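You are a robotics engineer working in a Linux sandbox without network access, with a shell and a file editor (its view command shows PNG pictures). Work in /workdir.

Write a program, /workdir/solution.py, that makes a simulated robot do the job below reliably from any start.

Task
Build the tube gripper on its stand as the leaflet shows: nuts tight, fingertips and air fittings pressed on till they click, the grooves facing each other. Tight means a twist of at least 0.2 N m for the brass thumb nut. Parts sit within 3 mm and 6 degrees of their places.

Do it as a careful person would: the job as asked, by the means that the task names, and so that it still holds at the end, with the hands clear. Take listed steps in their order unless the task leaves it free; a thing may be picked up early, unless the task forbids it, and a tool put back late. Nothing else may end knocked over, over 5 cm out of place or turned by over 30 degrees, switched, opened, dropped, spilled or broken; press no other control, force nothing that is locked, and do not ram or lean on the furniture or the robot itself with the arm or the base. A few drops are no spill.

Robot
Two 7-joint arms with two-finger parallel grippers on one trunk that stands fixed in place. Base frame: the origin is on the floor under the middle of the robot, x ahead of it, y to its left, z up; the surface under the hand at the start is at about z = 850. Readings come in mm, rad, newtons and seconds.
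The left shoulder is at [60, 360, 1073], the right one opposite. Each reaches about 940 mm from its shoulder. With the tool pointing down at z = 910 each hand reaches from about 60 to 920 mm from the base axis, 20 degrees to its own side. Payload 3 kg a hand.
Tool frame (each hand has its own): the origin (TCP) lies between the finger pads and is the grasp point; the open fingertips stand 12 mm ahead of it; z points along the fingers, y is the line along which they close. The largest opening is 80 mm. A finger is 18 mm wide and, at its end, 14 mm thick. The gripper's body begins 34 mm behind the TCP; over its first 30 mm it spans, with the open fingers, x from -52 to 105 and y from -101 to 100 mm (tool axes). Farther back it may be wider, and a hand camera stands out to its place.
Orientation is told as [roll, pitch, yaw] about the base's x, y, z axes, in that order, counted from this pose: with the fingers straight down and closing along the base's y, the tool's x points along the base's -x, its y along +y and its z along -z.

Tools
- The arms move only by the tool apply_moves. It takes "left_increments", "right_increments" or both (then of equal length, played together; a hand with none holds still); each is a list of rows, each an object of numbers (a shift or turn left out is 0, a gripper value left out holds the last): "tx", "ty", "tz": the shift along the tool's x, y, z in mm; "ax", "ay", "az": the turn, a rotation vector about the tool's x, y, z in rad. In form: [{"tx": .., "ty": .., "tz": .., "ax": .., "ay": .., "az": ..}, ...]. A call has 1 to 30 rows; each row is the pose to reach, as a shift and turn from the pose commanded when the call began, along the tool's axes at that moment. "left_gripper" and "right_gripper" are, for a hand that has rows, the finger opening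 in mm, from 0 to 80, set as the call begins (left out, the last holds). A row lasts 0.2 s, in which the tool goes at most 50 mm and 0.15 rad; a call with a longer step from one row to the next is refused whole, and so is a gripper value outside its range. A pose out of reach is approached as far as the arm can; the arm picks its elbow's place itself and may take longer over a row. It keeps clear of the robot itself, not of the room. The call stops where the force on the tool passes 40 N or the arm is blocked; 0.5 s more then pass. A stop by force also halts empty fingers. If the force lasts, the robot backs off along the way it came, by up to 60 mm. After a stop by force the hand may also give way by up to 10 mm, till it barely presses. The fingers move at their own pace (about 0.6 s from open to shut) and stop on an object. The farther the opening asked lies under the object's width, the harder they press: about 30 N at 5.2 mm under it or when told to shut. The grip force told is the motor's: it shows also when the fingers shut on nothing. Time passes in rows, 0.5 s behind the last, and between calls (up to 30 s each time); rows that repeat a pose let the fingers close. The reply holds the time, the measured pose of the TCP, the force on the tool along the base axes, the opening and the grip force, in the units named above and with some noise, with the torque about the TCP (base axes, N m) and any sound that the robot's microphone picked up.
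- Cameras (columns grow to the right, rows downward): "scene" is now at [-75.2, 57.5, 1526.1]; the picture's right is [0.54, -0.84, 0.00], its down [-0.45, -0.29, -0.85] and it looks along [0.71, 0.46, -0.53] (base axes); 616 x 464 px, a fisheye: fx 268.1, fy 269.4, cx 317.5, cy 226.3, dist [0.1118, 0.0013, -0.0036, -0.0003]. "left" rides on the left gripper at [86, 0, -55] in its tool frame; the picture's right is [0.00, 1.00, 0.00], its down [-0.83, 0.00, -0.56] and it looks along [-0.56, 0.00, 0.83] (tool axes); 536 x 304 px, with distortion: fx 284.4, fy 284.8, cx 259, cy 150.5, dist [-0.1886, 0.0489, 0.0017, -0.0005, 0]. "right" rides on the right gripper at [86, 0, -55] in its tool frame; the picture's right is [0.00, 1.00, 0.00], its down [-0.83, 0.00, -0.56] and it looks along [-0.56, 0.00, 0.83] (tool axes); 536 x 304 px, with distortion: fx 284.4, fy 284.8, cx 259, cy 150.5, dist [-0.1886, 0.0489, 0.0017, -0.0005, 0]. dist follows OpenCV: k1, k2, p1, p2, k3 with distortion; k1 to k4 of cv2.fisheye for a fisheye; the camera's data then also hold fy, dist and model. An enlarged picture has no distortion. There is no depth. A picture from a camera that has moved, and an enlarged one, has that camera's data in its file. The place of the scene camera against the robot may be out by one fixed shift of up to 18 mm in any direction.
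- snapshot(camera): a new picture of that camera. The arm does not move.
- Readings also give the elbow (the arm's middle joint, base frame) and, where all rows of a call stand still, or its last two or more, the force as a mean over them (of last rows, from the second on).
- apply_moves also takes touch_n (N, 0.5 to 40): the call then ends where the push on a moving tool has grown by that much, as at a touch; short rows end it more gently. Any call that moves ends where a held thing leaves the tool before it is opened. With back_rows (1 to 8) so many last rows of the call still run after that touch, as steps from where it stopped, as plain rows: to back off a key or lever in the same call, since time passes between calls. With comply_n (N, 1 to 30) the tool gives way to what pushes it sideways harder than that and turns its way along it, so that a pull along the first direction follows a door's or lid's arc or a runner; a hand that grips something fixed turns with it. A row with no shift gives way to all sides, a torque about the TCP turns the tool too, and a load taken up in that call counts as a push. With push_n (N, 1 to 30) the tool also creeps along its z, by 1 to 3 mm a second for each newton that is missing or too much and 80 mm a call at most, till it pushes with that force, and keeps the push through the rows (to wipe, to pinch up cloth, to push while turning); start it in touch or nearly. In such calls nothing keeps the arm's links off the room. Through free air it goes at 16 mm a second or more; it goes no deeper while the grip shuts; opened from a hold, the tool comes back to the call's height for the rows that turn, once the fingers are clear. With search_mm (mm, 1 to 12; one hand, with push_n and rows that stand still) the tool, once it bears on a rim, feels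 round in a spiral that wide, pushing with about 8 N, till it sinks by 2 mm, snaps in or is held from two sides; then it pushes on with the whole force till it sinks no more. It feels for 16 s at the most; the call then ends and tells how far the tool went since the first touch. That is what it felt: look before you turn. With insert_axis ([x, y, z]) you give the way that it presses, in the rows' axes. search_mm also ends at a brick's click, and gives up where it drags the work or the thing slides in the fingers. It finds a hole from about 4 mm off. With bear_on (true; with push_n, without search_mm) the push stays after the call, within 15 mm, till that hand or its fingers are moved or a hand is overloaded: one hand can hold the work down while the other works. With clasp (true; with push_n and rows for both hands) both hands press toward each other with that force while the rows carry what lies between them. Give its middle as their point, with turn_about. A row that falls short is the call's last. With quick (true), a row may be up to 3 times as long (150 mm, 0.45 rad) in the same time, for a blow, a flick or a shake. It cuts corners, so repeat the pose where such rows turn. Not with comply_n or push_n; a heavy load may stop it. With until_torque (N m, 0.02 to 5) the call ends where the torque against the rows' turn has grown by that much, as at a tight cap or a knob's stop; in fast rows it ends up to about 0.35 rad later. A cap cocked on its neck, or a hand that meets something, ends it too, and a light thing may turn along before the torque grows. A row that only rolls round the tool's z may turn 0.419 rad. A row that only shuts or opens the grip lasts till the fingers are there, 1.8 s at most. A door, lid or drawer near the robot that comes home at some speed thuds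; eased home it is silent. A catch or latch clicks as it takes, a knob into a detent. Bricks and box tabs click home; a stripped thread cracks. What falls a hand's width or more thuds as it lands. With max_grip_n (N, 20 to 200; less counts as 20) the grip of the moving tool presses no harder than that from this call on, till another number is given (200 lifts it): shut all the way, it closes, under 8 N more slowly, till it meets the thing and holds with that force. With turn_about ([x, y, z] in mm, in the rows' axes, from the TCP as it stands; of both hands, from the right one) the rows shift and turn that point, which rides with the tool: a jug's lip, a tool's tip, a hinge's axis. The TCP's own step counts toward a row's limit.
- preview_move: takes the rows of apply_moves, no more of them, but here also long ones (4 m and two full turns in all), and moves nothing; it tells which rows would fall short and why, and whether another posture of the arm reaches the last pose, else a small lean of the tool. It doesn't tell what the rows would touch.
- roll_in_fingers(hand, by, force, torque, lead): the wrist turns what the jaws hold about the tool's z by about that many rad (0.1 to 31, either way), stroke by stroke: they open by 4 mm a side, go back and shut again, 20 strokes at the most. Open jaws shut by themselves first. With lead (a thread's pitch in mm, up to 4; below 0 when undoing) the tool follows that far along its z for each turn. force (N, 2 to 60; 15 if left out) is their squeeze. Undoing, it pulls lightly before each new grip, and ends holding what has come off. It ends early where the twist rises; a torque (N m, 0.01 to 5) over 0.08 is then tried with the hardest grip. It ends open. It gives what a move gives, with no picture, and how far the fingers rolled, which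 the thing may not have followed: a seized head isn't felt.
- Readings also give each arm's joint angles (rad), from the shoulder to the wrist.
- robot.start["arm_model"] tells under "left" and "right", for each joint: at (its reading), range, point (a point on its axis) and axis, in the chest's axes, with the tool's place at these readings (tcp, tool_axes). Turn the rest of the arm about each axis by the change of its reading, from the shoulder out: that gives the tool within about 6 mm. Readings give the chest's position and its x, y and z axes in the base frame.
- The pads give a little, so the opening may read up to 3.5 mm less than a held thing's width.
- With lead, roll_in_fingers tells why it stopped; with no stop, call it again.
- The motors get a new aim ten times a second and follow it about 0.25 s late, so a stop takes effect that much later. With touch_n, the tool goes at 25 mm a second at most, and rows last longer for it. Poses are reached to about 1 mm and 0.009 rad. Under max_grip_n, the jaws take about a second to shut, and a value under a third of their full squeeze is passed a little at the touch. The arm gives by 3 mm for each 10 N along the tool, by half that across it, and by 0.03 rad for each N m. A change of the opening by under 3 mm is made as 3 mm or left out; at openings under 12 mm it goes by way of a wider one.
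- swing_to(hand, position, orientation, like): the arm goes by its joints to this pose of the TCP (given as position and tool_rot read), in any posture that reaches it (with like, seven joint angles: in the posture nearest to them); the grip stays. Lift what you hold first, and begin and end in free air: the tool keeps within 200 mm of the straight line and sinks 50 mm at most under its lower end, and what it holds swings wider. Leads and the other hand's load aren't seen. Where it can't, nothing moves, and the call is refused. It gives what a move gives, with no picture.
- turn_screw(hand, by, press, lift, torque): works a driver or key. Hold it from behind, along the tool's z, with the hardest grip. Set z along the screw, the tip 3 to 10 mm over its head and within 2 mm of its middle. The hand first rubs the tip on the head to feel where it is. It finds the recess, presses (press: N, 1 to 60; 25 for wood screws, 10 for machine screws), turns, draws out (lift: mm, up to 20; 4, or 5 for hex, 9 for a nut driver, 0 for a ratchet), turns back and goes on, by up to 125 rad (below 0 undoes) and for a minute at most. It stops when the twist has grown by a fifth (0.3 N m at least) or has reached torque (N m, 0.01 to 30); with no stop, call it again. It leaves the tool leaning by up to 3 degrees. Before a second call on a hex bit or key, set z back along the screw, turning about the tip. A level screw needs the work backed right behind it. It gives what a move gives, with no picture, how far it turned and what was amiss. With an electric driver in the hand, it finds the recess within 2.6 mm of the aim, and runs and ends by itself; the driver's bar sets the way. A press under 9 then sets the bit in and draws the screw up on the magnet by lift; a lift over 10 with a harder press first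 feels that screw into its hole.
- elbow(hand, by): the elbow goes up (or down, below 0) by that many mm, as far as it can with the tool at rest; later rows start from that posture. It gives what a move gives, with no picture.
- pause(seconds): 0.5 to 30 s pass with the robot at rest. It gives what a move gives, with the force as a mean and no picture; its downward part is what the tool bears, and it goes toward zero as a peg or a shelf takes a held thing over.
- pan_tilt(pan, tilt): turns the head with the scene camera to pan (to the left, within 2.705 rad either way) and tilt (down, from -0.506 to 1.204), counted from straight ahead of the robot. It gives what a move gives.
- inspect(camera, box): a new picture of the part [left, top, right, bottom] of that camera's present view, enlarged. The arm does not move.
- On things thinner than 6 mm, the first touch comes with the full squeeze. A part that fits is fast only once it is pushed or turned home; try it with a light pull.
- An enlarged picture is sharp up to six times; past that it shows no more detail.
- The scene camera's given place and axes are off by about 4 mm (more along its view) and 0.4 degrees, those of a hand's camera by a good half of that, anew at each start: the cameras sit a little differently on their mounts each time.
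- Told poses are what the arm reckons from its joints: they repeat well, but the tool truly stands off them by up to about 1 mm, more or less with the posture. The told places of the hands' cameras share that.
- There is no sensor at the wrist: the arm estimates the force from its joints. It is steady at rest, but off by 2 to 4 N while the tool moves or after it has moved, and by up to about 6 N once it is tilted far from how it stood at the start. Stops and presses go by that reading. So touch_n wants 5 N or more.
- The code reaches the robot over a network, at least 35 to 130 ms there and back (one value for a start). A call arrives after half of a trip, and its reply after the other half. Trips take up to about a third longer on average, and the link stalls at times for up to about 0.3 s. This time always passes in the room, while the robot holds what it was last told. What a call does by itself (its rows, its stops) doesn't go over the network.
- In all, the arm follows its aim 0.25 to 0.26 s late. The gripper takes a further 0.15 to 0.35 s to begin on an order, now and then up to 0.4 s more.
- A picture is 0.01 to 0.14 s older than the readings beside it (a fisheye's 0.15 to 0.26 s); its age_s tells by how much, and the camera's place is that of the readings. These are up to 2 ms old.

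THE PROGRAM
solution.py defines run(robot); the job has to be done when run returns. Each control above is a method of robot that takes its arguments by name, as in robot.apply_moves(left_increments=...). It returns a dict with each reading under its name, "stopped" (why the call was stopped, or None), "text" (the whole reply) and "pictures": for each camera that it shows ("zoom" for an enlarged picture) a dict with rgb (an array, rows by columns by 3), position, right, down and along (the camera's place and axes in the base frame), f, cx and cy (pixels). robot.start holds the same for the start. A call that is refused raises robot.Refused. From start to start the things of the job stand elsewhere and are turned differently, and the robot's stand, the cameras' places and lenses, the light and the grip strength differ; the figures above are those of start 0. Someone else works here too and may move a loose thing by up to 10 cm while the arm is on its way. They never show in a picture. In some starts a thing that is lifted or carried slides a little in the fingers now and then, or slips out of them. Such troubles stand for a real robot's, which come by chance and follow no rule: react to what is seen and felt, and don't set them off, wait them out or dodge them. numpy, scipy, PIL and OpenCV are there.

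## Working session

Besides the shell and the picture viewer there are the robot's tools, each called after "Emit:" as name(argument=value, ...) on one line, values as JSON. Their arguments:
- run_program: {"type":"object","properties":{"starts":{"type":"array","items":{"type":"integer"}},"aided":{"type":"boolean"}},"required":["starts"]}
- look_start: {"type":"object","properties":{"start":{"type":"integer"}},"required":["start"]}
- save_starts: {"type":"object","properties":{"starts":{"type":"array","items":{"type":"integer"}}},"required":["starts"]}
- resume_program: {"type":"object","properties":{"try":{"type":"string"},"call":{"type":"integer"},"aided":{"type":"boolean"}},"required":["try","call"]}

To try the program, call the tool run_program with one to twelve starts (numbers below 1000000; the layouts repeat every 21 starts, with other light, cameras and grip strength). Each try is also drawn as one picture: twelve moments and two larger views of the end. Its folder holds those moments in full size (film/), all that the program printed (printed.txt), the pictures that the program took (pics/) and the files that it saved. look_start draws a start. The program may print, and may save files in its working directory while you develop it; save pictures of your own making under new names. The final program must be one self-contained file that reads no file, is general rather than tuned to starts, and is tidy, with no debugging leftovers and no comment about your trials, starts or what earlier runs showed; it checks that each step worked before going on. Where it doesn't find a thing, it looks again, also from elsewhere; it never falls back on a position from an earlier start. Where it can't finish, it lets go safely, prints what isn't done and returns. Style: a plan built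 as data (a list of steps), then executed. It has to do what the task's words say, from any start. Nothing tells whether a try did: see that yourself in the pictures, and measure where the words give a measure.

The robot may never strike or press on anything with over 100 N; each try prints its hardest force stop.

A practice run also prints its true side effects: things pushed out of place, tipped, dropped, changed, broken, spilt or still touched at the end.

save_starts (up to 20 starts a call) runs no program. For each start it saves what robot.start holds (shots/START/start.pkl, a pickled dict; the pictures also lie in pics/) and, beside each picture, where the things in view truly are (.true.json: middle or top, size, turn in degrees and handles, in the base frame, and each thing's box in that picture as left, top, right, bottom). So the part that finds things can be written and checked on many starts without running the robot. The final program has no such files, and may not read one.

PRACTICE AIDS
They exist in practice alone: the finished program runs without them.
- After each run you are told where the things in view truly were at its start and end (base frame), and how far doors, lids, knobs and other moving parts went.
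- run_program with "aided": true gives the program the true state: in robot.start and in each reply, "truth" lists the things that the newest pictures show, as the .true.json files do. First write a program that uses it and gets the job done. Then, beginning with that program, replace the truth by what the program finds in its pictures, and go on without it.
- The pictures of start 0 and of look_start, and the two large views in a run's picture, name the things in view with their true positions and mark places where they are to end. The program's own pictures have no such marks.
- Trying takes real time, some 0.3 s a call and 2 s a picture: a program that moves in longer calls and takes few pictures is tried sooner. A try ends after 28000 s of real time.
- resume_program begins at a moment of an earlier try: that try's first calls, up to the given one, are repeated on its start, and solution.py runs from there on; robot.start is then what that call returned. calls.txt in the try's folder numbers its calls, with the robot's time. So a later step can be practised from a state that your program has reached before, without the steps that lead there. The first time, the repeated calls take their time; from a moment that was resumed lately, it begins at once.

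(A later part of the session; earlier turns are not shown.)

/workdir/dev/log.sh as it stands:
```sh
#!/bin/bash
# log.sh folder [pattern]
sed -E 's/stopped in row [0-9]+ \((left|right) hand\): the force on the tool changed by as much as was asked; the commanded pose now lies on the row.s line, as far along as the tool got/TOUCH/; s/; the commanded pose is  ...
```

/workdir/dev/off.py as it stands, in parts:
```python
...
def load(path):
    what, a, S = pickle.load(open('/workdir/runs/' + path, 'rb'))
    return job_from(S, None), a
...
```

```bash
cd /workdir; cat src/55_arm.py src/60_terrain.py src/50_chain.py
```

```text
# ---------------------------------------------------------------- one arm with its hand and camera

class Arm:
    def __init__(self, robot, side):
        start = robot.start
        self.robot, self.side, self.reading = robot, side, start
        self.chain = Chain(start["arm_model"][side], from_axes(*start["chest axes"], start["chest position"]))
        self.lens = start["pictures"][side]
        self.offset, self.correction = np.zeros(3), np.eye(4)
        self.clicked, self.misses = False, []  # in the present step: whether a click was heard, and the poses at which something failed
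        self.home = from_reading((420, np.sign(self.chain.shoulder[1]) * 470, 1200), (0, 0, 0))

    @property
    def pose(self):
        return from_reading(self.offset + self.reading[self.side + "_position"], self.reading[self.side + "_tool_rot"])

    @property
    def gap(self):
        return self.reading[self.side + "_finger_gap"]

    @property
    def joints(self):
        return np.array(self.reading[self.side + "_joint angles"])

    @property
    def push(self):
        """The force with which the hand bears down."""
        return self.reading[self.side + "_wrist_force"][2]

    @property
    def holding(self):
        return self.gap > 4 and self.reading[self.side + "_grasp_force"] > 10

    def at(self, pose, within):
        """Whether the hand is within so many mm of the pose, and turned to match."""
        miss = inv(self.pose) @ pose
        return norm(miss[:3, 3]) < within and norm(turn_of(miss)) < within / 50

    def rows(self, steps, jaws=None, **options):
        """Play one call of steps, each a pose in the tool's present frame; tells why it was stopped, if it was."""
        rows = [dict(zip(("tx", "ty", "tz", "ax", "ay", "az"), [*step[:3, 3].tolist(), *turn_of(step).tolist()])) for step in steps]
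        if jaws is not None:
            options[self.side + "_gripper"] = float(np.clip(jaws, 0, 80))
        self.reading = self.robot.apply_moves(**{self.side + "_increments": rows}, **options)
        self.clicked |= any(sound in self.reading["text"].partition("heard:")[2] for sound in ("snap", "click"))
        return self.reading["stopped"]

    def follow(self, poses, stride=40, **options):
        """Go through the poses along straight lines, stride mm a row."""
        route = [self.pose]
        for pose in poses:
            step = inv(route[-1]) @ pose
            count = int(max(norm(step[:3, 3]) / stride, norm(turn_of(step)) / 0.13)) + 1
            route.extend(between(route[-1], pose, np.arange(1, count + 1) / count))
        route = np.array(route + route[-1:])
        for first in range(0, len(route) - 1, 22):
            stopped = self.rows(inv(route[first]) @ route[first + 1:first + 23], **options)
            if stopped:
                return stopped

    def settle(self, pose):
        """Go to a pose near by, and make up for what the arm falls short of it."""
        for _ in range(3):
            if self.follow([pose], 15) or self.at(pose, 0.3):
                break

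    def lift(self, height):
        self.follow([moved(self.pose, height * Z_AXIS)], 15)

    def jaws(self, gap):
        self.rows([np.eye(4)] * 3, gap)

    def roll(self, angle, pace=0.38, **options):
        """Turn the hand about its own axis, by pace a row."""
        count = int(abs(angle) / pace) + 1
        return self.rows(spin(Z_AXIS, angle * np.arange(1, count + 1) / count), **options)

    def go_home(self):
        """Swing to the home pose by the joints, which also brings them back to their easiest posture."""
        like = self.chain.solve(self.home[None])[0][0]
        if np.abs(self.joints - like).max() > 0.4 or not self.at(self.home, 10):
            self.robot.swing_to(hand=self.side, position=self.home[:3, 3].tolist(), orientation=to_angles(self.home).tolist(), like=like.tolist())
            self.reading = self.robot.pause(seconds=0.5)
            say('swung', self.side, self.joints)  # dev

    def picture(self, middle, zoom):
        """An enlarged picture of the camera's view about that pixel."""
        size = np.array(self.lens["rgb"].shape[1::-1])
        half = size / 2 / np.clip(zoom, 1, 6)
        middle = np.clip(middle, half, size - half)
        box = np.concatenate([middle - half, middle + half]).round().astype(int).tolist()
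        picture = self.robot.inspect(camera=self.side, box=box)["pictures"]["zoom"]
        self.offset = self.offset + picture["position"] - put(self.pose, CAMERA[:3, 3])
        return View(picture, self.correction, pads_shape(self.gap).solids_at(self.pose))

    def look(self, point, radius):
        """An enlarged picture of what lies within radius of the point."""
        local = put(inv(self.pose @ CAMERA @ self.correction), point)
        flat = local[:2] / local[2]
        bend = 1 + self.lens["dist"][0] * (flat @ flat) + self.lens["dist"][1] * (flat @ flat) ** 2
        middle = self.lens["f"] * bend * flat + (self.lens["cx"], self.lens["cy"])
        return self.picture(middle, self.lens["rgb"].shape[0] / 2 / (self.lens["f"] * radius / local[2]))

    def calibrate(self):
        """Find how the camera sits on its mount from where it sees the hand's own pads; tells whether it saw them well."""
        self.correction = np.eye(4)
        self.jaws(80)
        views = [self.look(put(self.pose, (0, side * 45, 1)), 16) for side in (-1, 1)]
        for view in views:
            view.pose, view.blinds = CAMERA, ()
        pads = pads_shape(self.gap)
        guesses = [frame(CAMERA[:3, :3] @ (right, down, 0)) for right, down in product((-3, 0, 3), repeat=2)]
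        fit = best_fit(pads, guesses, views, slack=(3, 3, 3, 0.003, 0.003, 0.003))
        say('calibrate', fit.share)  # dev
        if fit.sure:
            self.correction = inv(fit.pose @ CAMERA) @ CAMERA
        return fit.sure
# ---------------------------------------------------------------- what is in the hand's way

def skin(boxes, spacing):
    """Points all over the faces of these boxes."""
    points = []
    for box in np.array(boxes, float):
        grid = np.array(list(product(*(np.linspace(low, high, int((high - low) / spacing) + 2) for low, high in box))))
        points.append(grid[(np.isclose(grid, box[:, 0]) | np.isclose(grid, box[:, 1])).any(1)])
    return np.vstack(points)


SPARE = 10.0  # by how much the jaws open wider than the part
FINGER = skin([((-9, 9), (0, 14 + SPARE / 2), (-6, 12)), ((-10.5, 10.5), (0, 25 + SPARE / 2), (-34, -15))], 6.5)
FINGERS = np.vstack([FINGER, FINGER * (1, -1, 1)])
SPREAD = np.repeat([Y_AXIS, -Y_AXIS], len(FINGER), 0) / 2
HAND = skin([((-19, 19), (-101, 101), (-60, -34)), ((-25, 25), (-101, 101), (-105, -62)), ((-52, -28), (-15, 15), (-83, -47)),
             ((76, 96), (-15, 15), (-84, -51)), ((96, 110), (-15, 15), (-84, -66)), ((30, 76), (-15, 15), (-100, -73)),
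             ((-44, 44), (-44, 44), (-190, -110))], 19)
NOTHING = np.zeros((0, 3))
TIGHT, ROOMY, WIDE = 1.5, 5.0, 20.0  # clearances in mm


class Terrain:
    """Heights over the bench: the known shapes are the ground, and seen points stand for everything else."""

    CELL, CORNER, SIZE = 1.5, np.array([200, -800]), np.array([600, 1200])

    def __init__(self):
        self.points, self.colours = NOTHING, NOTHING
        self.build([])

    def cells(self, points):
        cells = np.clip((points[..., :2] - self.CORNER) / self.CELL + 0.5, 0, self.SIZE - 1).astype(int)
        return cells[..., 0], cells[..., 1]

    def spread(self, heights, margin):
        size = 2 * round(margin / self.CELL) + 1
        return cv2.dilate(heights, cv2.getStructuringElement(cv2.MORPH_ELLIPSE if 3 < size < 20 else cv2.MORPH_RECT, (size, size)))

    def build(self, things):
        """Make the ground from pairs of shape and pose."""
        self.ground, self.maps = np.full(self.SIZE, TABLE, np.float32), {}
        pieces = [put(pose, piece) for shape, pose in things for piece in shape.pieces]
        for corners in sorted(pieces, key=lambda corners: corners[:, 2].max()):
            outline = cv2.convexHull(np.int32((corners[:, 1::-1] - self.CORNER[::-1]) / self.CELL * 16))
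            cv2.fillConvexPoly(self.ground, outline, float(corners[:, 2].max()), shift=4)

    def forget(self, which):
        self.points, self.colours, self.maps = self.points[~which], self.colours[~which], {}

    def add(self, points, colours):
        inside = ((points[:, :2] > self.CORNER) & (points[:, :2] < self.CORNER + self.CELL * self.SIZE)).all(1)
        self.points, self.colours, self.maps = np.vstack([self.points, points[inside]]), np.vstack([self.colours, colours[inside]]), {}

    def rises(self):
        """How high each point stands over the ground about it."""
        return self.points[:, 2] - self.spread(self.ground, 4.5)[self.cells(self.points)]

    def loose(self):
        """Which of the points are neither on the ground nor on the gripper that is being built."""
        rises = self.rises()
        return rises > np.where(self.points[:, 2] - rises > BOARD + 25, 100, 5)

    def heights(self, margin=0):
        """The highest thing within the margin of each cell; gaps between seen edges count as filled."""
        if not self.maps:
            points = self.points[self.loose()]
            seen = np.full(self.SIZE, TABLE, np.float32)
            np.maximum.at(seen, self.cells(points), points[:, 2])
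            tall = np.where(seen > TABLE + 66, seen, np.float32(TABLE))
            filled = [-self.spread(-self.spread(layer, gap), gap) for layer, gap in ((seen, 7), (tall, 30))]
            self.maps[0] = np.maximum(self.ground, self.spread(np.maximum(*filled), 1.5))
        if margin not in self.maps:
            self.maps[margin] = self.spread(self.maps[0], margin)
        return self.maps[margin]

    def above(self, points, margin):
        """How far the lowest of each set of points is above all that lies within the margin."""
        return (points[..., 2] - self.heights(margin)[self.cells(points)]).min(-1, initial=np.inf)

    def headroom(self, tools, widths, margin, load=NOTHING):
        """How far the hand, open for parts of these widths, could sink from each pose and still keep the margin."""
        result = np.zeros(len(tools))
        for first in range(0, len(tools), 200):
            some = slice(first, first + 200)
            poses, fingers = tools[some], FINGERS + np.broadcast_to(widths, len(tools))[some, None, None] * SPREAD
            groups = (fingers, margin), (load, margin), (HAND, margin + 7)
            result[some] = np.min([self.above(put(poses, points), room) - room / 2 for points, room in groups], 0)
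        return result

    def under(self, point, height):
        """The point at that height over the ground under this one."""
        return np.append(point[:2], self.ground[self.cells(point)] + height)

    def levels(self, spot, radius):
        """The heights of the ground about the spot, the widest first."""
        heights, counts = np.unique(self.ground[self.cells(spot + np.vstack([circle(8) * radius, circle(8) * radius / 3]))], return_counts=True)
        return heights[np.argsort(-counts)[:3]]

    def candidates(self, kind, among):
        """Spots where some of those seen points have the colour and the height of that kind of part."""
        rises = self.rises()
        points = self.points[among & (rises > kind.heights[0]) & (rises < kind.heights[1]) & coloured(self.colours, kind.colour)]
        points = points[np.unique(np.round(points / 2.5), axis=0, return_index=True)[1]]
        spots, radius = [], kind.shape.radius
        while len(points):
            counts = cKDTree(points[:, :2]).query_ball_point(points[:, :2], radius, return_length=True)
            if counts.max() < radius / 6:
                break
            group = norm(points[:, :2] - points[counts.argmax(), :2], axis=1) <= radius
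            spots.append(np.percentile(points[group], (3, 97), axis=0).mean(0))
            points = points[~group]
        return spots

    def way_out(self, corners):
        """The shift along the ground that takes a thing with these corners best into the open."""
        ways = 30 * circle(16)
        cells = self.cells(corners + ways[:, None, None] * np.array([0.2, 0.5, 1])[:, None, None])
        steps = [np.clip(np.abs(self.heights(margin)[cells] - corners[:, 2].min()) - 2, 0, 6) for margin in (0, 0, ROOMY, WIDE)]
        return ways[np.mean(steps, (0, 2, 3)).argmin()]

    def free_spots(self, near, radius):
        """Level places with room round them, the best first."""
        heights = self.heights()
        level = self.spread(heights, 1.5) + self.spread(-heights, 1.5) < 1
        room = cv2.distanceTransform(np.uint8(level & (heights < BOARD + 1)), cv2.DIST_L2, 5) * self.CELL
        spots = near + np.array(list(product(range(-30, 300, 10), range(-300, 301, 10), [0])))
        spots[:, 2], room = heights[self.cells(spots)], room[self.cells(spots)]
        cost = norm(spots[:, :2] - near[:2], axis=1) / 100 + np.maximum(radius + 50 - room, 0) / 8 + np.where(room > radius + 10, 0, np.inf)
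        while np.isfinite(cost.min()):
            spot = spots[cost.argmin()]
            yield spot
            cost[norm(spots - spot, axis=1) < 110] = np.inf
# ---------------------------------------------------------------- arm kinematics

class Chain:
    """One arm's joints, from the model that the robot tells at the start."""

    REST = np.array([0.0, 0.1, 0.0, 2.0, 0.0, 1.1, 0.0])
    PULL = np.array([0.3, 0.0, 1.0, 0.0, 0.15, 0.0, 0.0])
    BENT_ELBOW, BENT_WRIST = 0.62, -0.3

    def __init__(self, model, chest):
        self.at = np.array(model["at"])
        self.low, self.high = np.array(model["range"]).T
        self.low[[3, 5]] = self.BENT_ELBOW, self.BENT_WRIST
        self.points = put(chest, model["point"])
        self.axes = unit(model["axis"]) @ chest[:3, :3].T
        self.tool = chest @ from_axes(*model["tool_axes"], model["tcp"])
        self.shoulder = self.points[0]
        self.crosses = np.cross(np.eye(3), self.axes[:, None])

    def forward(self, angles):
        """Tool poses, joint points and joint axes for a stack of joint angles."""
        carry = np.tile(np.eye(4), (len(angles), 1, 1))
        points, axes = [], []
        for joint, cross in enumerate(self.crosses):
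            points.append(put(carry, self.points[joint]))
            axes.append(carry[:, :3, :3] @ self.axes[joint])
            change = (angles[:, joint] - self.at[joint])[:, None, None]
            step = np.tile(np.eye(4), (len(angles), 1, 1))
            step[:, :3, :3] += np.sin(change) * cross + (1 - np.cos(change)) * (cross @ cross)
            step[:, :3, 3] = self.points[joint] - step[:, :3, :3] @ self.points[joint]
            carry = carry @ step
        return carry @ self.tool, np.stack(points, 1), np.stack(axes, 1)

    def wrist(self, angles):
        """Points along the wrist and the forearm, which bulges to one side, for a stack of joint angles."""
        _, points, axes = self.forward(angles)
        along = [points[:, 5] + share * (points[:, 3] - points[:, 5]) for share in (0, 0.3, 0.6)]
        return np.stack(along + [point - 70 * axes[:, 5] for point in along[:2]], 1)

    def solve(self, targets):
        """Elbow-up joint angles for a stack of tool poses, and their room to the joint limits (< 0: out of reach)."""
        angles = np.tile(self.REST, (len(targets), 1))
        away = targets[:, :3, 3] - self.shoulder
        angles[:, 0] = np.arctan2(away[:, 1], away[:, 0]) * self.axes[0, 2]
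        for _ in range(24):
            tools, points, axes = self.forward(angles)
            twist = np.swapaxes(tools[:, :3, :3], 1, 2) @ targets[:, :3, :3]
            twist = np.arctan2(twist[:, 1, 0] - twist[:, 0, 1], twist[:, 0, 0] + twist[:, 1, 1])
            angles[:, 6] += twist * np.sign((axes[:, 6] * tools[:, :3, 2]).sum(1))
            error = np.hstack([(targets - tools)[:, :3, 3] / 300, np.cross(tools[:, :3, 2], targets[:, :3, 2])])
            jacobian = np.concatenate([np.cross(axes, tools[:, None, :3, 3] - points) / 300, axes], 2)
            pull = 0.4 * self.PULL * (self.REST - angles)
            gram = np.swapaxes(jacobian, 1, 2) @ jacobian + 1e-3 * np.eye(6)
            rest = error - (pull[:, None] @ jacobian)[:, 0]
            step = pull + (jacobian @ np.linalg.solve(gram, rest[..., None]))[..., 0]
            angles += step / np.maximum(1, np.abs(step).max(1, keepdims=True) / 0.4)
            angles[:, :6] = np.clip(angles[:, :6], self.low[:6], self.high[:6])
        middle = (self.low[6] + self.high[6]) / 2
        angles[:, 6] = (angles[:, 6] - middle + np.pi) % (2 * np.pi) - np.pi + middle
        room = np.minimum(angles - self.low, self.high - angles).min(1)
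        return angles, np.where(norm(error, axis=1) < 0.008, room, -1.0)
```

```bash
cd /workdir; cat src/70_scout.py; cat dev/off.py dev/hooks.py
```

```text
# ---------------------------------------------------------------- getting about and looking

class Stuck(Exception):
    """The job cannot go on."""


class Blocked(Stuck):
    """An arm did not get where it was sent."""


class Astray(Exception):
    """The part is not where it should be; the argument is where it was last."""


def on_board(pose):
    """The pose set level on the board."""
    return frame((*pose[:2, 3], BOARD), heading(pose[:2, 0]) * Z_AXIS)


def check_hold(arm):
    if not arm.holding:
        raise Astray(arm.pose[:3, 3])


class Workplace:
    """The two arms and what they know of the bench; built is the stand with all that is on it, and work is its pose."""

    def __init__(self, robot):
        self.robot, self.terrain = robot, Terrain()
        self.arms = [Arm(robot, "left"), Arm(robot, "right")]
        self.board, self.work, self.built = None, None, STAND.shape
        self.scans, self.surveys, self.work_lost = [], 0, True

    def park(self, arm):
        if not arm.at(arm.home, 30):
            self.cross(arm, arm.home)

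    def travel(self, arm, target, load=NOTHING, jaws=None):
        """Bring the hand, with the load's points in it, down on the target, while the other arm keeps out of the way."""
        for other in self.arms:
            if other is not arm:
                self.park(other)
        self.cross(arm, target, load, jaws)

    def cross(self, arm, target, load=NOTHING, jaws=None):
        """Go to the target directly or, failing that, by way of the arm's home."""
        for stations in ([target], [arm.home, target]):
            if all(self.hop(arm, station, load, jaws) for station in stations):
                return
            say('by way of home')  # dev
        arm.misses += [target] * 3
        raise Blocked("found no clear way for the arm")

    def hop(self, arm, target, load, jaws):
        """Go up, across and down to the target; tells whether the hand got there."""
        route = find_route(arm, self.terrain, arm.pose, target, load)
        if route is None:
            return False
        for leg in (route[:1], route[1:], target[None]):
            stopped = None if len(leg) == 1 and arm.at(leg[0], 3) else arm.follow(leg, 25, jaws=jaws)
            if len(load):
                check_hold(arm)
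            wrist = arm.chain.wrist(arm.joints[None])[0] + (target - arm.pose)[:3, 3]
            if stopped or not arm.at(leg[-1], 8) or (len(leg) > 1 and self.terrain.above(wrist, 45) < 75):
                say('HOP', stopped, (arm.pose - leg[-1])[:3, 3], turn_of(inv(arm.pose) @ leg[-1]), arm.joints, arm.chain.solve(leg[-1:])[0][0])  # dev
                return False
        if jaws is not None and abs(arm.gap - jaws) > 2:
            arm.jaws(jaws)
        if target is arm.home:
            with suppress(self.robot.Refused):
                arm.go_home()
        return True

    def map_ground(self):
        self.terrain.build([thing for thing in ((BOARD_SHAPE, self.board), (self.built, self.work)) if thing[1] is not None])

    def look(self, arm, point, radius):
        """A picture of a loose part, which the work may hide in places."""
        view = arm.look(point, radius)
        if self.work is not None:
            view.blinds += self.built.solids_at(self.work)
        return view

    def scan(self, arm, targets, base, lowest=0):
        """Map what is round each target (point, radius) from the hand's pose and two more, base mm off; gives each target's views."""
        post = arm.pose
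        shots = [[arm.look(*target) for target in targets]]
        for way in (CAMERA[:3, 0], 0.8 * CAMERA[:3, 1]):
            arm.follow([post @ frame(base * way)])
            shots.append([arm.look(*target) for target in targets])
        for views in zip(*shots):
            height = views[0].eye[2] - TABLE
            points, colours = cloud_of(views, 0.45 * height, 3 * height)
            self.terrain.add(points[points[:, 2] > lowest], colours[points[:, 2] > lowest])
        return list(zip(*shots))

    def rescan(self, arm, spot, radius, base):
        """Replace what is known of the low things round the spot."""
        old = len(self.terrain.points)
        views = self.scan(arm, [(spot, radius)], base)[0]
        points = self.terrain.points
        stale = (np.arange(len(points)) < old) & (points[:, 2] < TABLE + 80) & (norm(points[:, :2] - spot[:2], axis=1) < 1.5 * radius)
        stale[stale] = np.all([view.shows(points[stale]) for view in views], 0)
        self.terrain.forget(stale)
        self.scans.append(views)

    def prepare(self):
        for arm in self.arms:
            arm.go_home()
        for arm in self.arms:
            for turn in (0.5, -0.5, 0):
                if arm.calibrate():
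                    break
                arm.follow([arm.home @ spin(Z_AXIS, turn)])
        self.board = self.spot_board()
        self.survey()

    def spot_board(self):
        """The kit's board, roughly, as the head's camera sees it."""
        for pan in (0.15, -0.15, 0.45):
            self.robot.pan_tilt(pan=pan, tilt=0.66)
            view = View(self.robot.inspect(camera="scene", box=[188, 126, 448, 326])["pictures"]["zoom"])
            grey = np.median(view.image, axis=(0, 1))
            green = ndimage.binary_opening(coloured(view.image * grey.mean() / grey, "green"), iterations=2)
            labels = ndimage.label(ndimage.binary_dilation(green, iterations=14))[0] * green
            if green.any():
                patch = np.argwhere(labels == np.bincount(labels[green]).argmax())[:, ::-1]
                corners = cv2.boxPoints(cv2.minAreaRect(np.float32(view.on_level(patch, BOARD)[:, :2])))
                short, long = sorted(np.diff(corners[:3], axis=0), key=norm)
                say('board', corners.mean(0), norm(short), norm(long))  # dev
                if abs(norm(short) - 250) < 50 and abs(norm(long) - 620) < 60:
                    across = long * np.sign(long[1])
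                    return frame((*corners.mean(0), BOARD), (heading(across) - np.pi / 2) * Z_AXIS)
        raise Stuck("did not find the kit's board")

    def survey(self):
        """Map the whole bench round the board, each time from somewhat other places."""
        self.terrain.forget(np.ones(len(self.terrain.points), bool))
        views, aside = [], (0, 70, -70)[self.surveys % 3]
        self.surveys += 1
        for y, x, slant in ((520, -350, -0.3), (170, -350, -0.3), (110, -200, 0.1), (320, -200, 0.1),
                            (-520, -350, -0.3), (-170, -350, -0.3), (-110, -200, 0.1), (-320, -200, 0.1)):
            arm, post = self.arms[int(y < 0)], from_reading((0, 0, 0), (0, slant, 0))
            post[:3, 3] = put(self.board, (x, y + aside, 345)) - put(post, CAMERA[:3, 3])
            while strain(arm, post[None], self.terrain)[0] > 1 and post[0, 3] > 350:
                post[:3, 3] += 20 * unit(arm.home[:3, 3] - post[:3, 3])
            with suppress(Blocked):
                self.travel(arm, post, jaws=80)
                if slant < 0:
                    self.scan(arm, [(put(self.board, (0, y, 0)), 500)], 60, TABLE + 45)
                else:
                    targets = [(put(self.board, (x, y, 0)), radius) for x, radius in ((-130, 115), (90, 150))]
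                    views += [some[0] for some in self.scan(arm, targets, 60)]
        if not views:
            raise Stuck("could not look over the bench")
        self.scans = [views]
        self.board = refine(BOARD_SHAPE, self.board, views, (20, 20, 0.01, 1e-4, 1e-4, 0.1), (25, 18, 12, 8, 5, 3, 2, 1.5)).pose
        self.map_ground()
        say('survey', self.board[:3, 3], np.degrees(heading(self.board[:3, 0])), len(self.terrain.points))  # dev
        keep('terrain', self)  # dev

    def points_on(self, shape, pose, within):
        """Which of the seen points lie on the shape at that pose."""
        near = norm(self.terrain.points - put(pose, shape.middle), axis=1) < shape.radius + within
        near[near] = depth_in(put(inv(pose), self.terrain.points[near]), shape.solids) > -within
        return near

    def likely_spots(self, kind):
        """Where the latest pictures seem to show a part of that kind, with the merit of each."""
        ranked, radius, points, loose = [], kind.shape.radius, self.terrain.points, self.terrain.loose()
        for spot in self.terrain.candidates(kind, (np.abs(put(inv(self.board), points)[:, :2]) < (360, 540)).all(1)):
            ring = spot + 0.6 * radius * circle(4)
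            scans = [[view for view in views if view.shows(ring).sum() > 2] for views in self.scans]
            if any(scans):
                views = [views for views in scans if views][-1][:3]
                fit = kind.recognise(views, spot, 0.7 * radius + 3, self.terrain.levels(spot, radius)[:1], False)
                middle = put(fit.pose, kind.shape.middle)
                about = loose & (norm(points[:, :2] - middle[:2], axis=1) < 1.3 * radius)
                alone = (self.points_on(kind.shape, fit.pose, 6)[about].sum() + 1) / (about.sum() + 1)
                ranked.append((fit.share * fit.hue * (0.4 + 0.6 * alone), middle if fit.share * fit.hue > 0.45 else spot))
        say('likely', kind.name, [(round(float(m), 2), p[:2].round().tolist()) for m, p in sorted(ranked, key=lambda e: -e[0])[:4]])  # dev
        return ranked

    def approach(self, spot, radius, distance, margin):
        """Bring the nearest arm that can see the spot to its first viewpoint; gives that arm and its second viewpoint, or None."""
        for arm in sorted(self.arms, key=lambda arm: norm(arm.chain.shoulder - spot)):
            posts = viewpoints(arm, self.terrain, spot, radius, distance, margin)
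            if posts is not None:
                self.travel(arm, posts[0], jaws=80)
                return arm, posts[1]
        say('no viewpoints', spot)  # dev
        return None, None

    def examine(self, kind, spot):
        """Look closely at the spot from two sides and map it anew; the pose of the part of that kind there, or None."""
        shape, span = kind.shape, 0.3 * kind.shape.radius + 10
        arm, other_side = self.approach(spot, shape.radius, 175 + 1.3 * shape.radius, WIDE)
        if arm is None:
            return None
        views = [self.look(arm, spot, shape.radius + span)]
        self.rescan(arm, spot, shape.radius + 60, 25)
        self.travel(arm, other_side)
        views.append(self.look(arm, spot, shape.radius + span))
        floors = self.terrain.levels(spot, shape.radius)
        fit = kind.recognise(views, spot, span, floors, True)
        show('examine ' + arm.side, kind, fit, views)  # dev
        built_in = self.work is not None and depth_in(put(inv(self.work) @ fit.pose, shape.middle), self.built.solids) > -3
        if fit.share * fit.hue < 0.55 or built_in:
            arm.misses.append(other_side)
            return None
        self.terrain.forget(self.points_on(shape, fit.pose, max(6, shape.radius / 7)))
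        drop = min(floors - put(fit.pose, shape.corners)[:, 2].min(), key=abs)
        return moved(fit.pose, drop * (abs(drop) < 3.5) * Z_AXIS)

    def sightings(self, kind, hint):
        """Poses of loose parts of that kind: sought at the hint, then wherever pictures suggest one, then after a new survey."""
        def promise(merit, spot):
            return merit * (1.5 if hint is not None and norm(spot - hint) < 150 else 1) - 0.5 * sum(norm(spot - other) < 15 for other in tried)

        tried = []
        for attempt, least in enumerate((0.1, 0.0, -0.5)):
            if attempt:
                self.survey()
            for _ in range(5):
                options = [(1, hint)] if hint is not None and not tried else self.likely_spots(kind)
                merit, spot = max(options, key=lambda option: promise(*option), default=(-1, None))
                if spot is None or promise(merit, spot) < least:
                    break
                tried.append(spot)
                pose = self.examine(kind, spot)
                if pose is not None:
                    yield pose
                elif merit > 0.5:
                    arm = self.approach(spot, kind.shape.radius, 340, 45)[0]
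                    if arm is not None:
                        self.rescan(arm, spot, 150, 45)
        raise Stuck(f"found no {kind.name} that a hand could take")

    def find_work(self):
        """Find the stand, with all that is on it; till then, what was known of it counts as seen points."""
        hint = put(self.board if self.work is None else self.work, self.built.middle * (0, 0, 1))
        if self.work is not None:
            points = put(self.work, self.built.points)
            self.terrain.add(points, np.full_like(points, 255))
        self.work = None
        self.map_ground()
        self.work, self.work_lost = on_board(next(self.sightings(replace(STAND, shape=self.built), hint))), False
        self.map_ground()
import sys, pickle, numpy as np
OFFLINE = True
exec(compile(open('/workdir/solution.py').read(), 'solution.py', 'exec'))
def load(path):
    what, a, S = pickle.load(open('/workdir/runs/' + path, 'rb'))
    return job_from(S, None), a
KINDS = {k.name: k for k in (BODY, FINGER_KIND, NUT, TIP, FITTING, SENSOR)}
def loadfit(path):
    what, name, pose, prior, small, _ = pickle.load(open('/workdir/runs/' + path, 'rb'))
    return KINDS[name], pose, prior, [view_from(t) for t in small]
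def pr(kind, f, tag=''):
    print(tag, 'share %.2f score %.0f col %.2f' % (f.share, f.score, f.colour), put(f.pose, kind.shape.middle).round(1), f.pose[2, :3], 'low %.1f' % put(f.pose, kind.shape.corners)[:, 2].min(), 'yaw %.1f' % np.degrees(heading(f.pose[:3, 0])))
def why(job, step, pose):
    kind = step.kind; G, W, D = kind.grasps; place = job.work @ step.place
    for name, poses, lean, skew in (('take', kind.alike(pose), STEEPEST, .5), ('seat', moved(kind.alike(place), kind.proud * Z_AXIS), kind.lean, .05)):
        c = hand_costs(job.arms, job.terrain, kind, poses, lean, skew)
        for arm, ca in zip(job.arms, c):
            i, j = np.nonzero(np.isfinite(ca)); T = poses[i] @ G[j]
            ang = sorted({(int(round(np.degrees(heading(-t[:3, 0])) / 15) * 15), int(round(np.degrees(np.arccos(min(1, -t[2, 2])) * np.sign(t[2, 0] + 1e-6)) / 5) * 5)) for t in T})
            by = {}
            for h, s in ang: by.setdefault(h, []).append(s)
            print(name, arm.side, len(i), 'min %.1f' % ca.min(), {h: (s[0], s[-1]) for h, s in by.items()} if len(by) < 12 else 'many')
def plan(job, step, pose):
    spots = job.terrain.free_spots(put(job.board, (-205, 0, 0)) * (1, 0, 1), step.kind.shape.radius)
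    m = choose_move(job.arms, job.terrain, step.kind, pose, job.work @ step.place, islice(spots, 3))
    print('none') if m is None else show_move(step.kind, m)
    return m
# development hooks, appended to the program in development builds only
import pickle, time, os, sys, resource
np.set_printoptions(precision=2, suppress=True, linewidth=200)
cv2.setNumThreads(1)
DEV = dict(calls=0, time=0.0, truth={}, shots=0, t0=time.process_time())
SKIP = ()
LOG = sys.stdout if 'OFFLINE' in globals() else open('log.txt', 'w')
class Counted:
    def __init__(self, robot): self.real, self.start, self.Refused = robot, robot.start, robot.Refused
    def __getattr__(self, name):
        if name.startswith('__') or name == 'real': raise AttributeError(name)
        def call(**k):
            DEV['calls'] += 1
            r = getattr(self.real, name)(**k)
            DEV['time'] = r.get('time', DEV['time'])
            if r.get('truth'): DEV['truth'] = r['truth']
            for line in r.get('text', '').split('\n'):
                if line.startswith(('sound', 'heard', 'microphone')): say('SOUND', line, repr(r.get('heard')))
            return r
        return call
    def __reduce__(self): return (type(None), ())
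def say(*a):
    print('%4d %5.0fs' % (DEV['calls'], DEV['time']), *[round(float(x), 2) if isinstance(x, (float, np.floating)) else x for x in a], flush=True, file=LOG)
def overlay(shape, pose, v, size=300):
    P, _, sh = shape.outline(put(inv(pose), v.eye)); P = put(pose, P[sh]); u = v.pixels(P[v.shows(P)])
    im = np.clip(v.image, 0, 255).astype(np.uint8).copy()
    for a in u: cv2.circle(im, tuple(np.round(a * 16).astype(int).tolist()), 12, (255, 0, 255), -1, cv2.LINE_AA, 4)
    return np.ascontiguousarray(im[:304, :536][::-1, ::-1])
def show(what, kind, fit, views, prior=None):
    mid = put(fit.pose, kind.shape.middle)
    txt = '%s %s share %.2f score %.0f col %.2f at %s up %s low %.1f' % (what, kind.name, fit.share, fit.score, fit.colour, mid.round(1), fit.pose[2, :3], put(fit.pose, kind.shape.corners)[:, 2].min())
    if prior is not None: txt += ' d %s %s deg' % (mid - put(prior, kind.shape.middle), np.degrees(turn_of(fit.pose @ inv(prior))).round(1))
    say(txt + ('' if fit.sure else ' UNSURE'))
    os.makedirs('fits', exist_ok=True)
    ims = [cv2.copyMakeBorder(i, 0, 304 - i.shape[0], 0, 536 - i.shape[1], 0) for i in (overlay(kind.shape, fit.pose, v) for v in views)]
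    im = np.hstack(ims); cv2.putText(im, '%d %s %.2f' % (DEV['calls'], what, fit.share), (4, 16), 0, .55, (255, 255, 0), 1)
    cv2.imwrite('fits/%04d_%s.jpg' % (DEV['calls'], what.split()[0]), im[..., ::-1])
    if KEEP_VIEWS:
        small = [(v.pose, v.focal, v.centre, v.image, v.blinds) for v in views]
        pickle.dump((what, kind.name, fit.pose, prior, small, kind.shape if kind.name == STAND.name else None), open('fits/%04d_%s.pkl' % (DEV['calls'], what.split()[0]), 'wb'), protocol=4) if kind.name != STAND.name else None
KEEP_VIEWS = True
def show_move(kind, move):
    a, b = move.source @ move.grasp, move.target @ move.grasp
    ang = lambda T: np.degrees([np.arccos(min(1, -T[2, 2])) * np.sign(T[2, 0] + 1e-6), heading(-T[:3, 0])]).round()
    say('move', move.arm.side, 'final' if move.final else 'rest', 'width', move.width, 'tcp in part', move.grasp[:3, 3].round(1), 'pick', ang(a), 'put', ang(b), 'to', move.target[:3, 3].round(), 'up', move.target[2, :3],
        'cpu %.0f mem %d' % (time.process_time() - DEV['t0'], resource.getrusage(0).ru_maxrss / 1024))
def keep(name, job):
    H = job.terrain.heights(); im = cv2.applyColorMap(np.clip((H - 850) * 1.5, 0, 255).astype(np.uint8), cv2.COLORMAP_TURBO)[::-1, ::-1]
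    cv2.imwrite('%s_%04d.png' % (name, DEV['calls']), im)
def state_of(job):
    return dict(board=job.board, work=job.work, built=vars(job.built), surveys=job.surveys, points=job.terrain.points.astype(np.float32), colours=job.terrain.colours.astype(np.float32),
                scans=[[(v.pose, v.focal, v.centre, v.image, v.blinds) for v in vs] for vs in job.scans[:1] + job.scans[1:][-1:]],
                arms=[dict(chain=vars(a.chain), lens=a.lens, offset=a.offset, correction=a.correction, home=a.home, side=a.side, reading={k: v for k, v in a.reading.items() if k != 'pictures'}) for a in job.arms])
def view_from(t):
    v = View.__new__(View); v.pose, v.focal, v.centre, im, v.blinds = t; v.image = im; v.size = np.array(im.shape[1::-1]); return v
def job_from(S, robot):
    job = Job.__new__(Job); job.robot = robot; job.terrain = Terrain(); job.terrain.add(S['points'], S['colours'])
    job.board, job.work, job.surveys = S['board'], S['work'], S['surveys']; job.built = Shape(1); vars(job.built).update(S['built'])
    job.work_lost = False; job.scans = [[view_from(t) for t in vs] for vs in S['scans']]; job.arms = []
    for A in S['arms']:
        a = Arm.__new__(Arm); vars(a).update(A); a.clicked = False; a.misses = []; a.chain = Chain.__new__(Chain); vars(a.chain).update(A["chain"]); a.chain.low[3] = Chain.BENT_ELBOW; a.robot = robot; job.arms.append(a)
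    job.map_ground(); return job
def checkpoint(job, what, *a):
    if not CHECKPOINTS: return
    if what == 'over':
        step, move, held, home = a
        a = (PLAN.index(step), dict(vars(move), arm=job.arms.index(move.arm)), held, home)
    os.makedirs('state', exist_ok=True)
    pickle.dump((what, a, state_of(job)), open('state/%04d_%s.pkl' % (DEV['calls'], what), 'wb'))
CHECKPOINTS = True
def dev_do(job, step):
    try: job.do(step)
    except Stuck as e:
        say('FAILED', step.name, e); print('FAILED', step.name, e); checkpoint(job, 'stuck'); job.clear_off()
```

```bash
cd /workdir; W=220 dev/log.sh 024_start10 | head -40; sed -n 100,125p runs/024_start10/calls.txt | cut -c1-300; ls runs/024_start10 runs/024_start10/film runs/024_start10/fits | head -60
```

```text
 2 2s swung left [-0.2 -0.58 -0.08 2.3 -0.04 1.42 -0.25]
 4 6s swung right [-0.2 -0.58 -0.07 2.3 -0.04 1.42 -0.26]
 7 7s calibrate 0.67
 10 8s calibrate 0.83
 12 10s board [601.83 223.06] 254.8 620.19
 77 72s survey [607.35 209.41 859. ] -0.1 107992
 77 72s ===== body on the stand
 80 84s swung right [-0.21 -0.58 -0.07 2.3 -0.04 1.42 -0.26]
 90 97s examine left 0.87 score 297 at [618.6 210.8 872.6] up [-0. -0.01 1. ] low 858.0
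 90 97s likely gripper body [(0.7, [694.0, 405.0]), (0.3, [767.0, 385.0]), (0.18, [520.0, 241.0]), (0.17, [839.0, 107.0])]
 100 113s examine left gripper body 0.76 score 431 at [694.5 405.8 892.6] up [0. 0.02 1. ] low 858.8
 100 113s move left final width 42.5 tcp in part [-0. 16. 34.] pick [-1. -170.] put [0. -90.] to [615. 211. 876.] up [0. 0. 1.] cpu 15 mem 168
 103 119s pregrasp gripper body 0.79 score 408 at [696.8 407.6 892.8] up [-0. 0. 1.] low 859.5 d [2.28 1.81 0. ] [0.7 -0.1 0.2] deg
 108 126s descent None [0.31 0.11 0.57] gap 43.8 42.5
 111 132s HOP None [2.03 -1.43 11.6 ] [-0.01 -0.01 0. ] [-0.11 0.12 0.4 2.28 -0.07 0.76 -1.22] [0.22 0.12 0.07 2.3 -0.01 0.72 -1.27]
 111 132s by way of home
 112 133s HOP None [-2. 1.3 -11.91] [0.01 0. -0. ] [-0.11 0.11 0.4 2.3 -0.07 0.74 -1.23] [0.22 0.09 0.07 2.27 -0.01 0.79 -1.26]
 112 133s by way of home
 112 133s PUT BACK
 116 138s in hand gripper body 0.78 score 258 at [694.2 406.5 908.4] up [-0. -0. 1.] low 874.9 d [-0.39 0.88 0.36] [1.2 -0.1 0.2] deg
 130 158s examine left gripper body 0.77 score 444 at [693.2 404.3 892.3] up [0. 0.02 1. ] low 858.6
 130 158s move left final width 42.5 tcp in part [0. 16. 34.] pick [1. 10.] put [0. 90.] to [615. 211. 876.] up [0. 0. 1.] cpu 17 mem 168
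 133 166s pregrasp gripper body 0.76 score 379 at [692.7 402.6 892.8] up [0.01 0.01 1. ] low 859.1 d [-0.44 -1.74 -0. ] [0.5 0.3 0.1] deg
 138 173s descent None [-0.64 0.35 0.06] gap 43.8 42.5
 141 179s HOP None [1.95 -1.2 11.83] [0.01 0.01 0. ] [0.27 0.11 0.02 2.28 -0.01 0.77 1.87] [0.22 0.12 0.07 2.3 -0.01 0.72 1.87]
 141 179s by way of home
 142 180s HOP None [-1.7 1.1 -12.37] [-0.01 -0. -0. ] [0.27 0.1 0.02 2.29 -0.01 0.75 1.87] [0.22 0.09 0.07 2.27 -0.01 0.8 1.87]
 142 180s by way of home
 142 180s PUT BACK
 146 185s in hand gripper body 0.78 score 268 at [693.8 403.5 907.6] up [0.01 0. 1. ] low 874.1 d [0.37 -0.48 -0.27] [0.9 0.2 0. ] deg
 159 202s examine left gripper body 0.76 score 430 at [694. 404.8 892.4] up [0. 0.01 1. ] low 858.6
 159 202s move left final width 42.5 tcp in part [-0. 16. 34.] pick [-1. -170.] put [0. -90.] to [615. 211. 876.] up [0. 0. 1.] cpu 20 mem 168
 162 207s pregrasp gripper body 0.78 score 401 at [696.5 406.2 892.9] up [-0. 0. 1.] low 859.5 d [2.45 1.41 0. ] [0.6 -0.2 0.3] deg
 167 215s descent None [0.01 0.42 0.41] gap 43.8 42.5
 170 220s HOP None [3.44 -0.96 14.19] [-0.01 -0. 0. ] [-0.03 0.12 0.32 2.27 -0.05 0.77 -1.24] [0.22 0.12 0.07 2.3 -0.01 0.72 -1.27]
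 170 220s by way of home
 171 221s HOP None [-2.9 0.4 -12.07] [0.01 0. 0. ] [-0.03 0.1 0.32 2.29 -0.05 0.76 -1.24] [0.22 0.09 0.07 2.26 -0.01 0.8 -1.27]
 171 221s by way of home
 171 221s PUT BACK
 175 226s in hand gripper body 0.67 score 200 at [693.2 405.8 903.6] up [-0.01 -0.01 1. ] low 869.6 d [-0.64 1.25 -4.02] [1.7 -0.4 0.1] deg
100 112.9 s inspect
101 117.6 s apply_moves
102 118.6 s apply_moves
103 118.7 s inspect
104 119.8 s apply_moves
105 120.8 s apply_moves
106 121.8 s apply_moves
107 124.7 s apply_moves
108 126.3 s apply_moves
109 127.5 s apply_moves
110 130.8 s apply_moves
111 131.8 s apply_moves
112 132.8 s apply_moves
113 133.8 s apply_moves
114 137.2 s apply_moves
115 138.2 s apply_moves
116 138.2 s inspect
117 140.1 s apply_moves
118 141.5 s apply_moves
119 143.3 s apply_moves
120 144.3 s apply_moves
121 149.3 s apply_moves
122 151.1 s apply_moves
123 151.2 s inspect
124 151.2 s inspect
125 152.2 s apply_moves
runs/024_start10:
calls.txt
film
film.png
fits
log.txt
pics
printed.txt
solution.py
state
stuck_0562.png
terrain_0077.png

runs/024_start10/film:
00_0s.png
01_41s.png
02_68s.png
03_113s.png
04_158s.png
05_202s.png
06_283s.png
07_350s.png
08_481s.png
09_661s.png
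10_736s.png
11_822s.png

runs/024_start10/fits:
0090_examine.jpg
0100_examine.jpg
0100_examine.pkl
0103_pregrasp.jpg
0103_pregrasp.pkl
0116_in.jpg
0116_in.pkl
0130_examine.jpg
0130_examine.pkl
0133_pregrasp.jpg
0133_pregrasp.pkl
0146_in.jpg
0146_in.pkl
0159_examine.jpg
0159_examine.pkl
0162_pregrasp.jpg
0162_pregrasp.pkl
0175_in.jpg
0175_in.pkl
0189_examine.jpg
0189_examine.pkl
0192_pregrasp.jpg
0192_pregrasp.pkl
0205_in.jpg
0205_in.pkl
0218_examine.jpg
0218_examine.pkl
0221_pregrasp.jpg
0221_pregrasp.pkl
0234_in.jpg
0234_in.pkl
0248_examine.jpg
```

```bash
cd /workdir/dev; cat > t16.py <<'EOF'
from off import *
import glob
print(sorted(glob.glob('/workdir/runs/024_start10/state/*')))
job, a = load('024_start10/state/0077_step.pkl')
for arm in job.arms: print(arm.chain.low, arm.chain.high, arm.chain.shoulder)
EOF
python t16.py; cd ..; grep -h "HOP" runs/02[0-4]_*/log.txt | cut -c1-200 | head -50
```

```text
['/workdir/runs/024_start10/state/0077_step.pkl', '/workdir/runs/024_start10/state/0562_stuck.pkl']
[-2.86 -1.73 -2.86  0.62 -2.86 -0.3  -3.65] [2.86 1.73 2.86 3.04 2.86 3.12 2.08] [  60.   359.9 1072.9]
[-2.86 -1.73 -2.86  0.62 -2.86 -0.3  -3.65] [2.86 1.73 2.86 3.04 2.86 3.12 2.08] [  60.  -360.1 1072.9]
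 715  1077s HOP None [ -2.2   -0.7  -21.53] [-0. -0.  0.] [ 0.45  1.18  0.06  0.41 -0.04  1.55  0.18] [ 0.46  1.06  0.03  0.58 -0.02  1.5   0.18]
 111   132s HOP None [ 2.03 -1.43 11.6 ] [-0.01 -0.01  0.  ] [-0.11  0.12  0.4   2.28 -0.07  0.76 -1.22] [ 0.22  0.12  0.07  2.3  -0.01  0.72 -1.27]
 112   133s HOP None [ -2.     1.3  -11.91] [ 0.01  0.   -0.  ] [-0.11  0.11  0.4   2.3  -0.07  0.74 -1.23] [ 0.22  0.09  0.07  2.27 -0.01  0.79 -1.26]
 141   179s HOP None [ 1.95 -1.2  11.83] [0.01 0.01 0.  ] [ 0.27  0.11  0.02  2.28 -0.01  0.77  1.87] [ 0.22  0.12  0.07  2.3  -0.01  0.72  1.87]
 142   180s HOP None [ -1.7    1.1  -12.37] [-0.01 -0.   -0.  ] [ 0.27  0.1   0.02  2.29 -0.01  0.75  1.87] [ 0.22  0.09  0.07  2.27 -0.01  0.8   1.87]
 170   220s HOP None [ 3.44 -0.96 14.19] [-0.01 -0.    0.  ] [-0.03  0.12  0.32  2.27 -0.05  0.77 -1.24] [ 0.22  0.12  0.07  2.3  -0.01  0.72 -1.27]
 171   221s HOP None [ -2.9    0.4  -12.07] [0.01 0.   0.  ] [-0.03  0.1   0.32  2.29 -0.05  0.76 -1.24] [ 0.22  0.09  0.07  2.26 -0.01  0.8  -1.27]
 200   268s HOP None [ 3.15 -1.27 13.79] [0.01 0.01 0.01] [ 0.36  0.11 -0.07  2.27  0.01  0.77  1.87] [ 0.22  0.12  0.07  2.3  -0.01  0.72  1.87]
 201   269s HOP None [ -2.7    0.8  -12.08] [-0.01 -0.   -0.  ] [ 0.36  0.1  -0.07  2.29  0.    0.75  1.87] [ 0.22  0.09  0.07  2.26 -0.01  0.8   1.88]
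 229   309s HOP None [ 1.8  -0.37 11.41] [-0.01 -0.   -0.  ] [ 0.03  0.12  0.26  2.28 -0.04  0.76 -1.25] [ 0.22  0.12  0.07  2.3  -0.01  0.72 -1.27]
 230   310s HOP None [ -2.2    0.   -11.53] [0.01 0.   0.  ] [ 0.03  0.1   0.26  2.3  -0.04  0.74 -1.25] [ 0.22  0.09  0.07  2.27 -0.01  0.79 -1.28]
 259   357s HOP None [ 2.06 -0.47 11.43] [ 0.01 -0.    0.  ] [ 0.39  0.11 -0.1   2.28  0.02  0.76  1.85] [ 0.22  0.12  0.07  2.3  -0.01  0.72  1.87]
 260   358s HOP None [ -1.6    0.5  -11.77] [-0.01  0.    0.01] [ 0.39  0.1  -0.1   2.29  0.01  0.75  1.86] [ 0.22  0.09  0.07  2.27 -0.    0.8   1.87]
 288   399s HOP None [ 1.8  -0.39 11.59] [-0.01 -0.    0.  ] [ 0.09  0.11  0.2   2.28 -0.03  0.77 -1.25] [ 0.22  0.12  0.07  2.3  -0.01  0.72 -1.27]
 289   400s HOP None [ -1.5   0.7 -11.7] [ 0.01  0.   -0.  ] [ 0.09  0.1   0.2   2.29 -0.03  0.75 -1.25] [ 0.22  0.09  0.07  2.27 -0.01  0.8  -1.27]
 318   447s HOP None [ 1.89 -0.59 11.61] [ 0.01  0.   -0.  ] [ 0.51  0.11 -0.22  2.28  0.04  0.77  1.84] [ 0.22  0.12  0.07  2.3  -0.01  0.72  1.87]
 319   448s HOP None [ -1.6   0.3 -12. ] [-0.01 -0.    0.  ] [ 0.51  0.1  -0.22  2.29  0.03  0.75  1.84] [ 0.22  0.09  0.07  2.27 -0.01  0.8   1.86]
 347   488s HOP None [ 1.93 -0.67 11.75] [-0.01 -0.01  0.01] [ 0.21  0.11  0.08  2.27 -0.02  0.77 -1.25] [ 0.22  0.12  0.07  2.3  -0.01  0.72 -1.27]
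 348   489s HOP None [ -2.5    0.7  -12.09] [ 0.01  0.   -0.  ] [ 0.21  0.1   0.08  2.29 -0.02  0.75 -1.25] [ 0.22  0.09  0.07  2.27 -0.02  0.8  -1.26]
 377   537s HOP None [ 1.98 -0.22 11.31] [ 0.01  0.   -0.  ] [ 0.59  0.12 -0.3   2.28  0.05  0.76  1.82] [ 0.22  0.12  0.07  2.3  -0.01  0.72  1.87]
 378   538s HOP None [ -2.6   -0.1  -11.79] [-0.01  0.   -0.  ] [ 0.59  0.1  -0.3   2.3   0.04  0.75  1.83] [ 0.22  0.09  0.07  2.27 -0.01  0.8   1.86]
 406   578s HOP None [ 1.94 -0.67 11.1 ] [-0.01 -0.    0.  ] [ 0.28  0.11  0.01  2.28 -0.    0.76 -1.27] [ 0.22  0.12  0.07  2.3  -0.01  0.72 -1.27]
 407   579s HOP None [ -1.5    1.3  -11.59] [0.01 0.   0.  ] [ 0.28  0.1   0.01  2.29 -0.01  0.75 -1.27] [ 0.22  0.09  0.07  2.27 -0.01  0.8  -1.27]
 436   626s HOP None [ 2.24 -0.65 11.56] [ 0.01 -0.    0.  ] [ 0.71  0.12 -0.42  2.28  0.08  0.77  1.8 ] [ 0.22  0.12  0.07  2.3  -0.01  0.72  1.87]
 437   626s HOP None [ -2.4   0.8 -12.1] [-0.01  0.   -0.  ] [ 0.71  0.11 -0.42  2.29  0.07  0.75  1.81] [0.22 0.09 0.07 2.27 0.   0.79 1.86]
 465   666s HOP None [ 1.25 -1.12 12.22] [-0.01 -0.   -0.  ] [ 0.38  0.11 -0.08  2.28  0.01  0.76 -1.29] [ 0.22  0.12  0.07  2.3  -0.01  0.72 -1.27]
 466   667s HOP None [ -1.7    1.   -11.86] [ 0.01  0.   -0.  ] [ 0.37  0.1  -0.08  2.29  0.01  0.75 -1.29] [ 0.22  0.09  0.07  2.27 -0.01  0.79 -1.27]
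 495   714s HOP None [ 1.97 -0.91 11.  ] [ 0.01 -0.   -0.  ] [ 0.85  0.13 -0.56  2.28  0.11  0.77  1.78] [ 0.22  0.12  0.07  2.3  -0.01  0.72  1.87]
 496   715s HOP None [ -2.2    0.5  -11.31] [-0.02  0.   -0.  ] [ 0.85  0.11 -0.56  2.3   0.09  0.75  1.8 ] [ 0.22  0.09  0.07  2.27 -0.    0.79  1.86]
 524   755s HOP None [ 1.93 -0.63 11.15] [-0.01 -0.    0.01] [ 0.46  0.11 -0.17  2.28  0.03  0.77 -1.29] [ 0.22  0.12  0.07  2.3  -0.01  0.72 -1.27]
 525   756s HOP None [ -1.9    0.8  -11.99] [ 0.01  0.   -0.  ] [ 0.46  0.1  -0.16  2.29  0.02  0.75 -1.28] [ 0.22  0.09  0.07  2.27 -0.01  0.8  -1.26]
 554   802s HOP None [ 1.98 -0.96 10.95] [0.01 0.   0.  ] [ 1.01  0.14 -0.72  2.28  0.14  0.76  1.77] [ 0.22  0.12  0.07  2.3  -0.01  0.72  1.87]
 555   803s HOP None [ -3.     0.9  -11.28] [-0.01 -0.    0.  ] [ 1.01  0.12 -0.72  2.3   0.12  0.75  1.79] [ 0.22  0.09  0.07  2.27 -0.01  0.79  1.87]
 676   950s HOP None [ 0.4  -0.59  0.49] [-0.  0.  0.] [-0.21  0.77  0.73  1.45 -0.05  1.55 -2.35] [ 0.26  0.64  0.08  1.44  0.31  1.59 -2.58]
```

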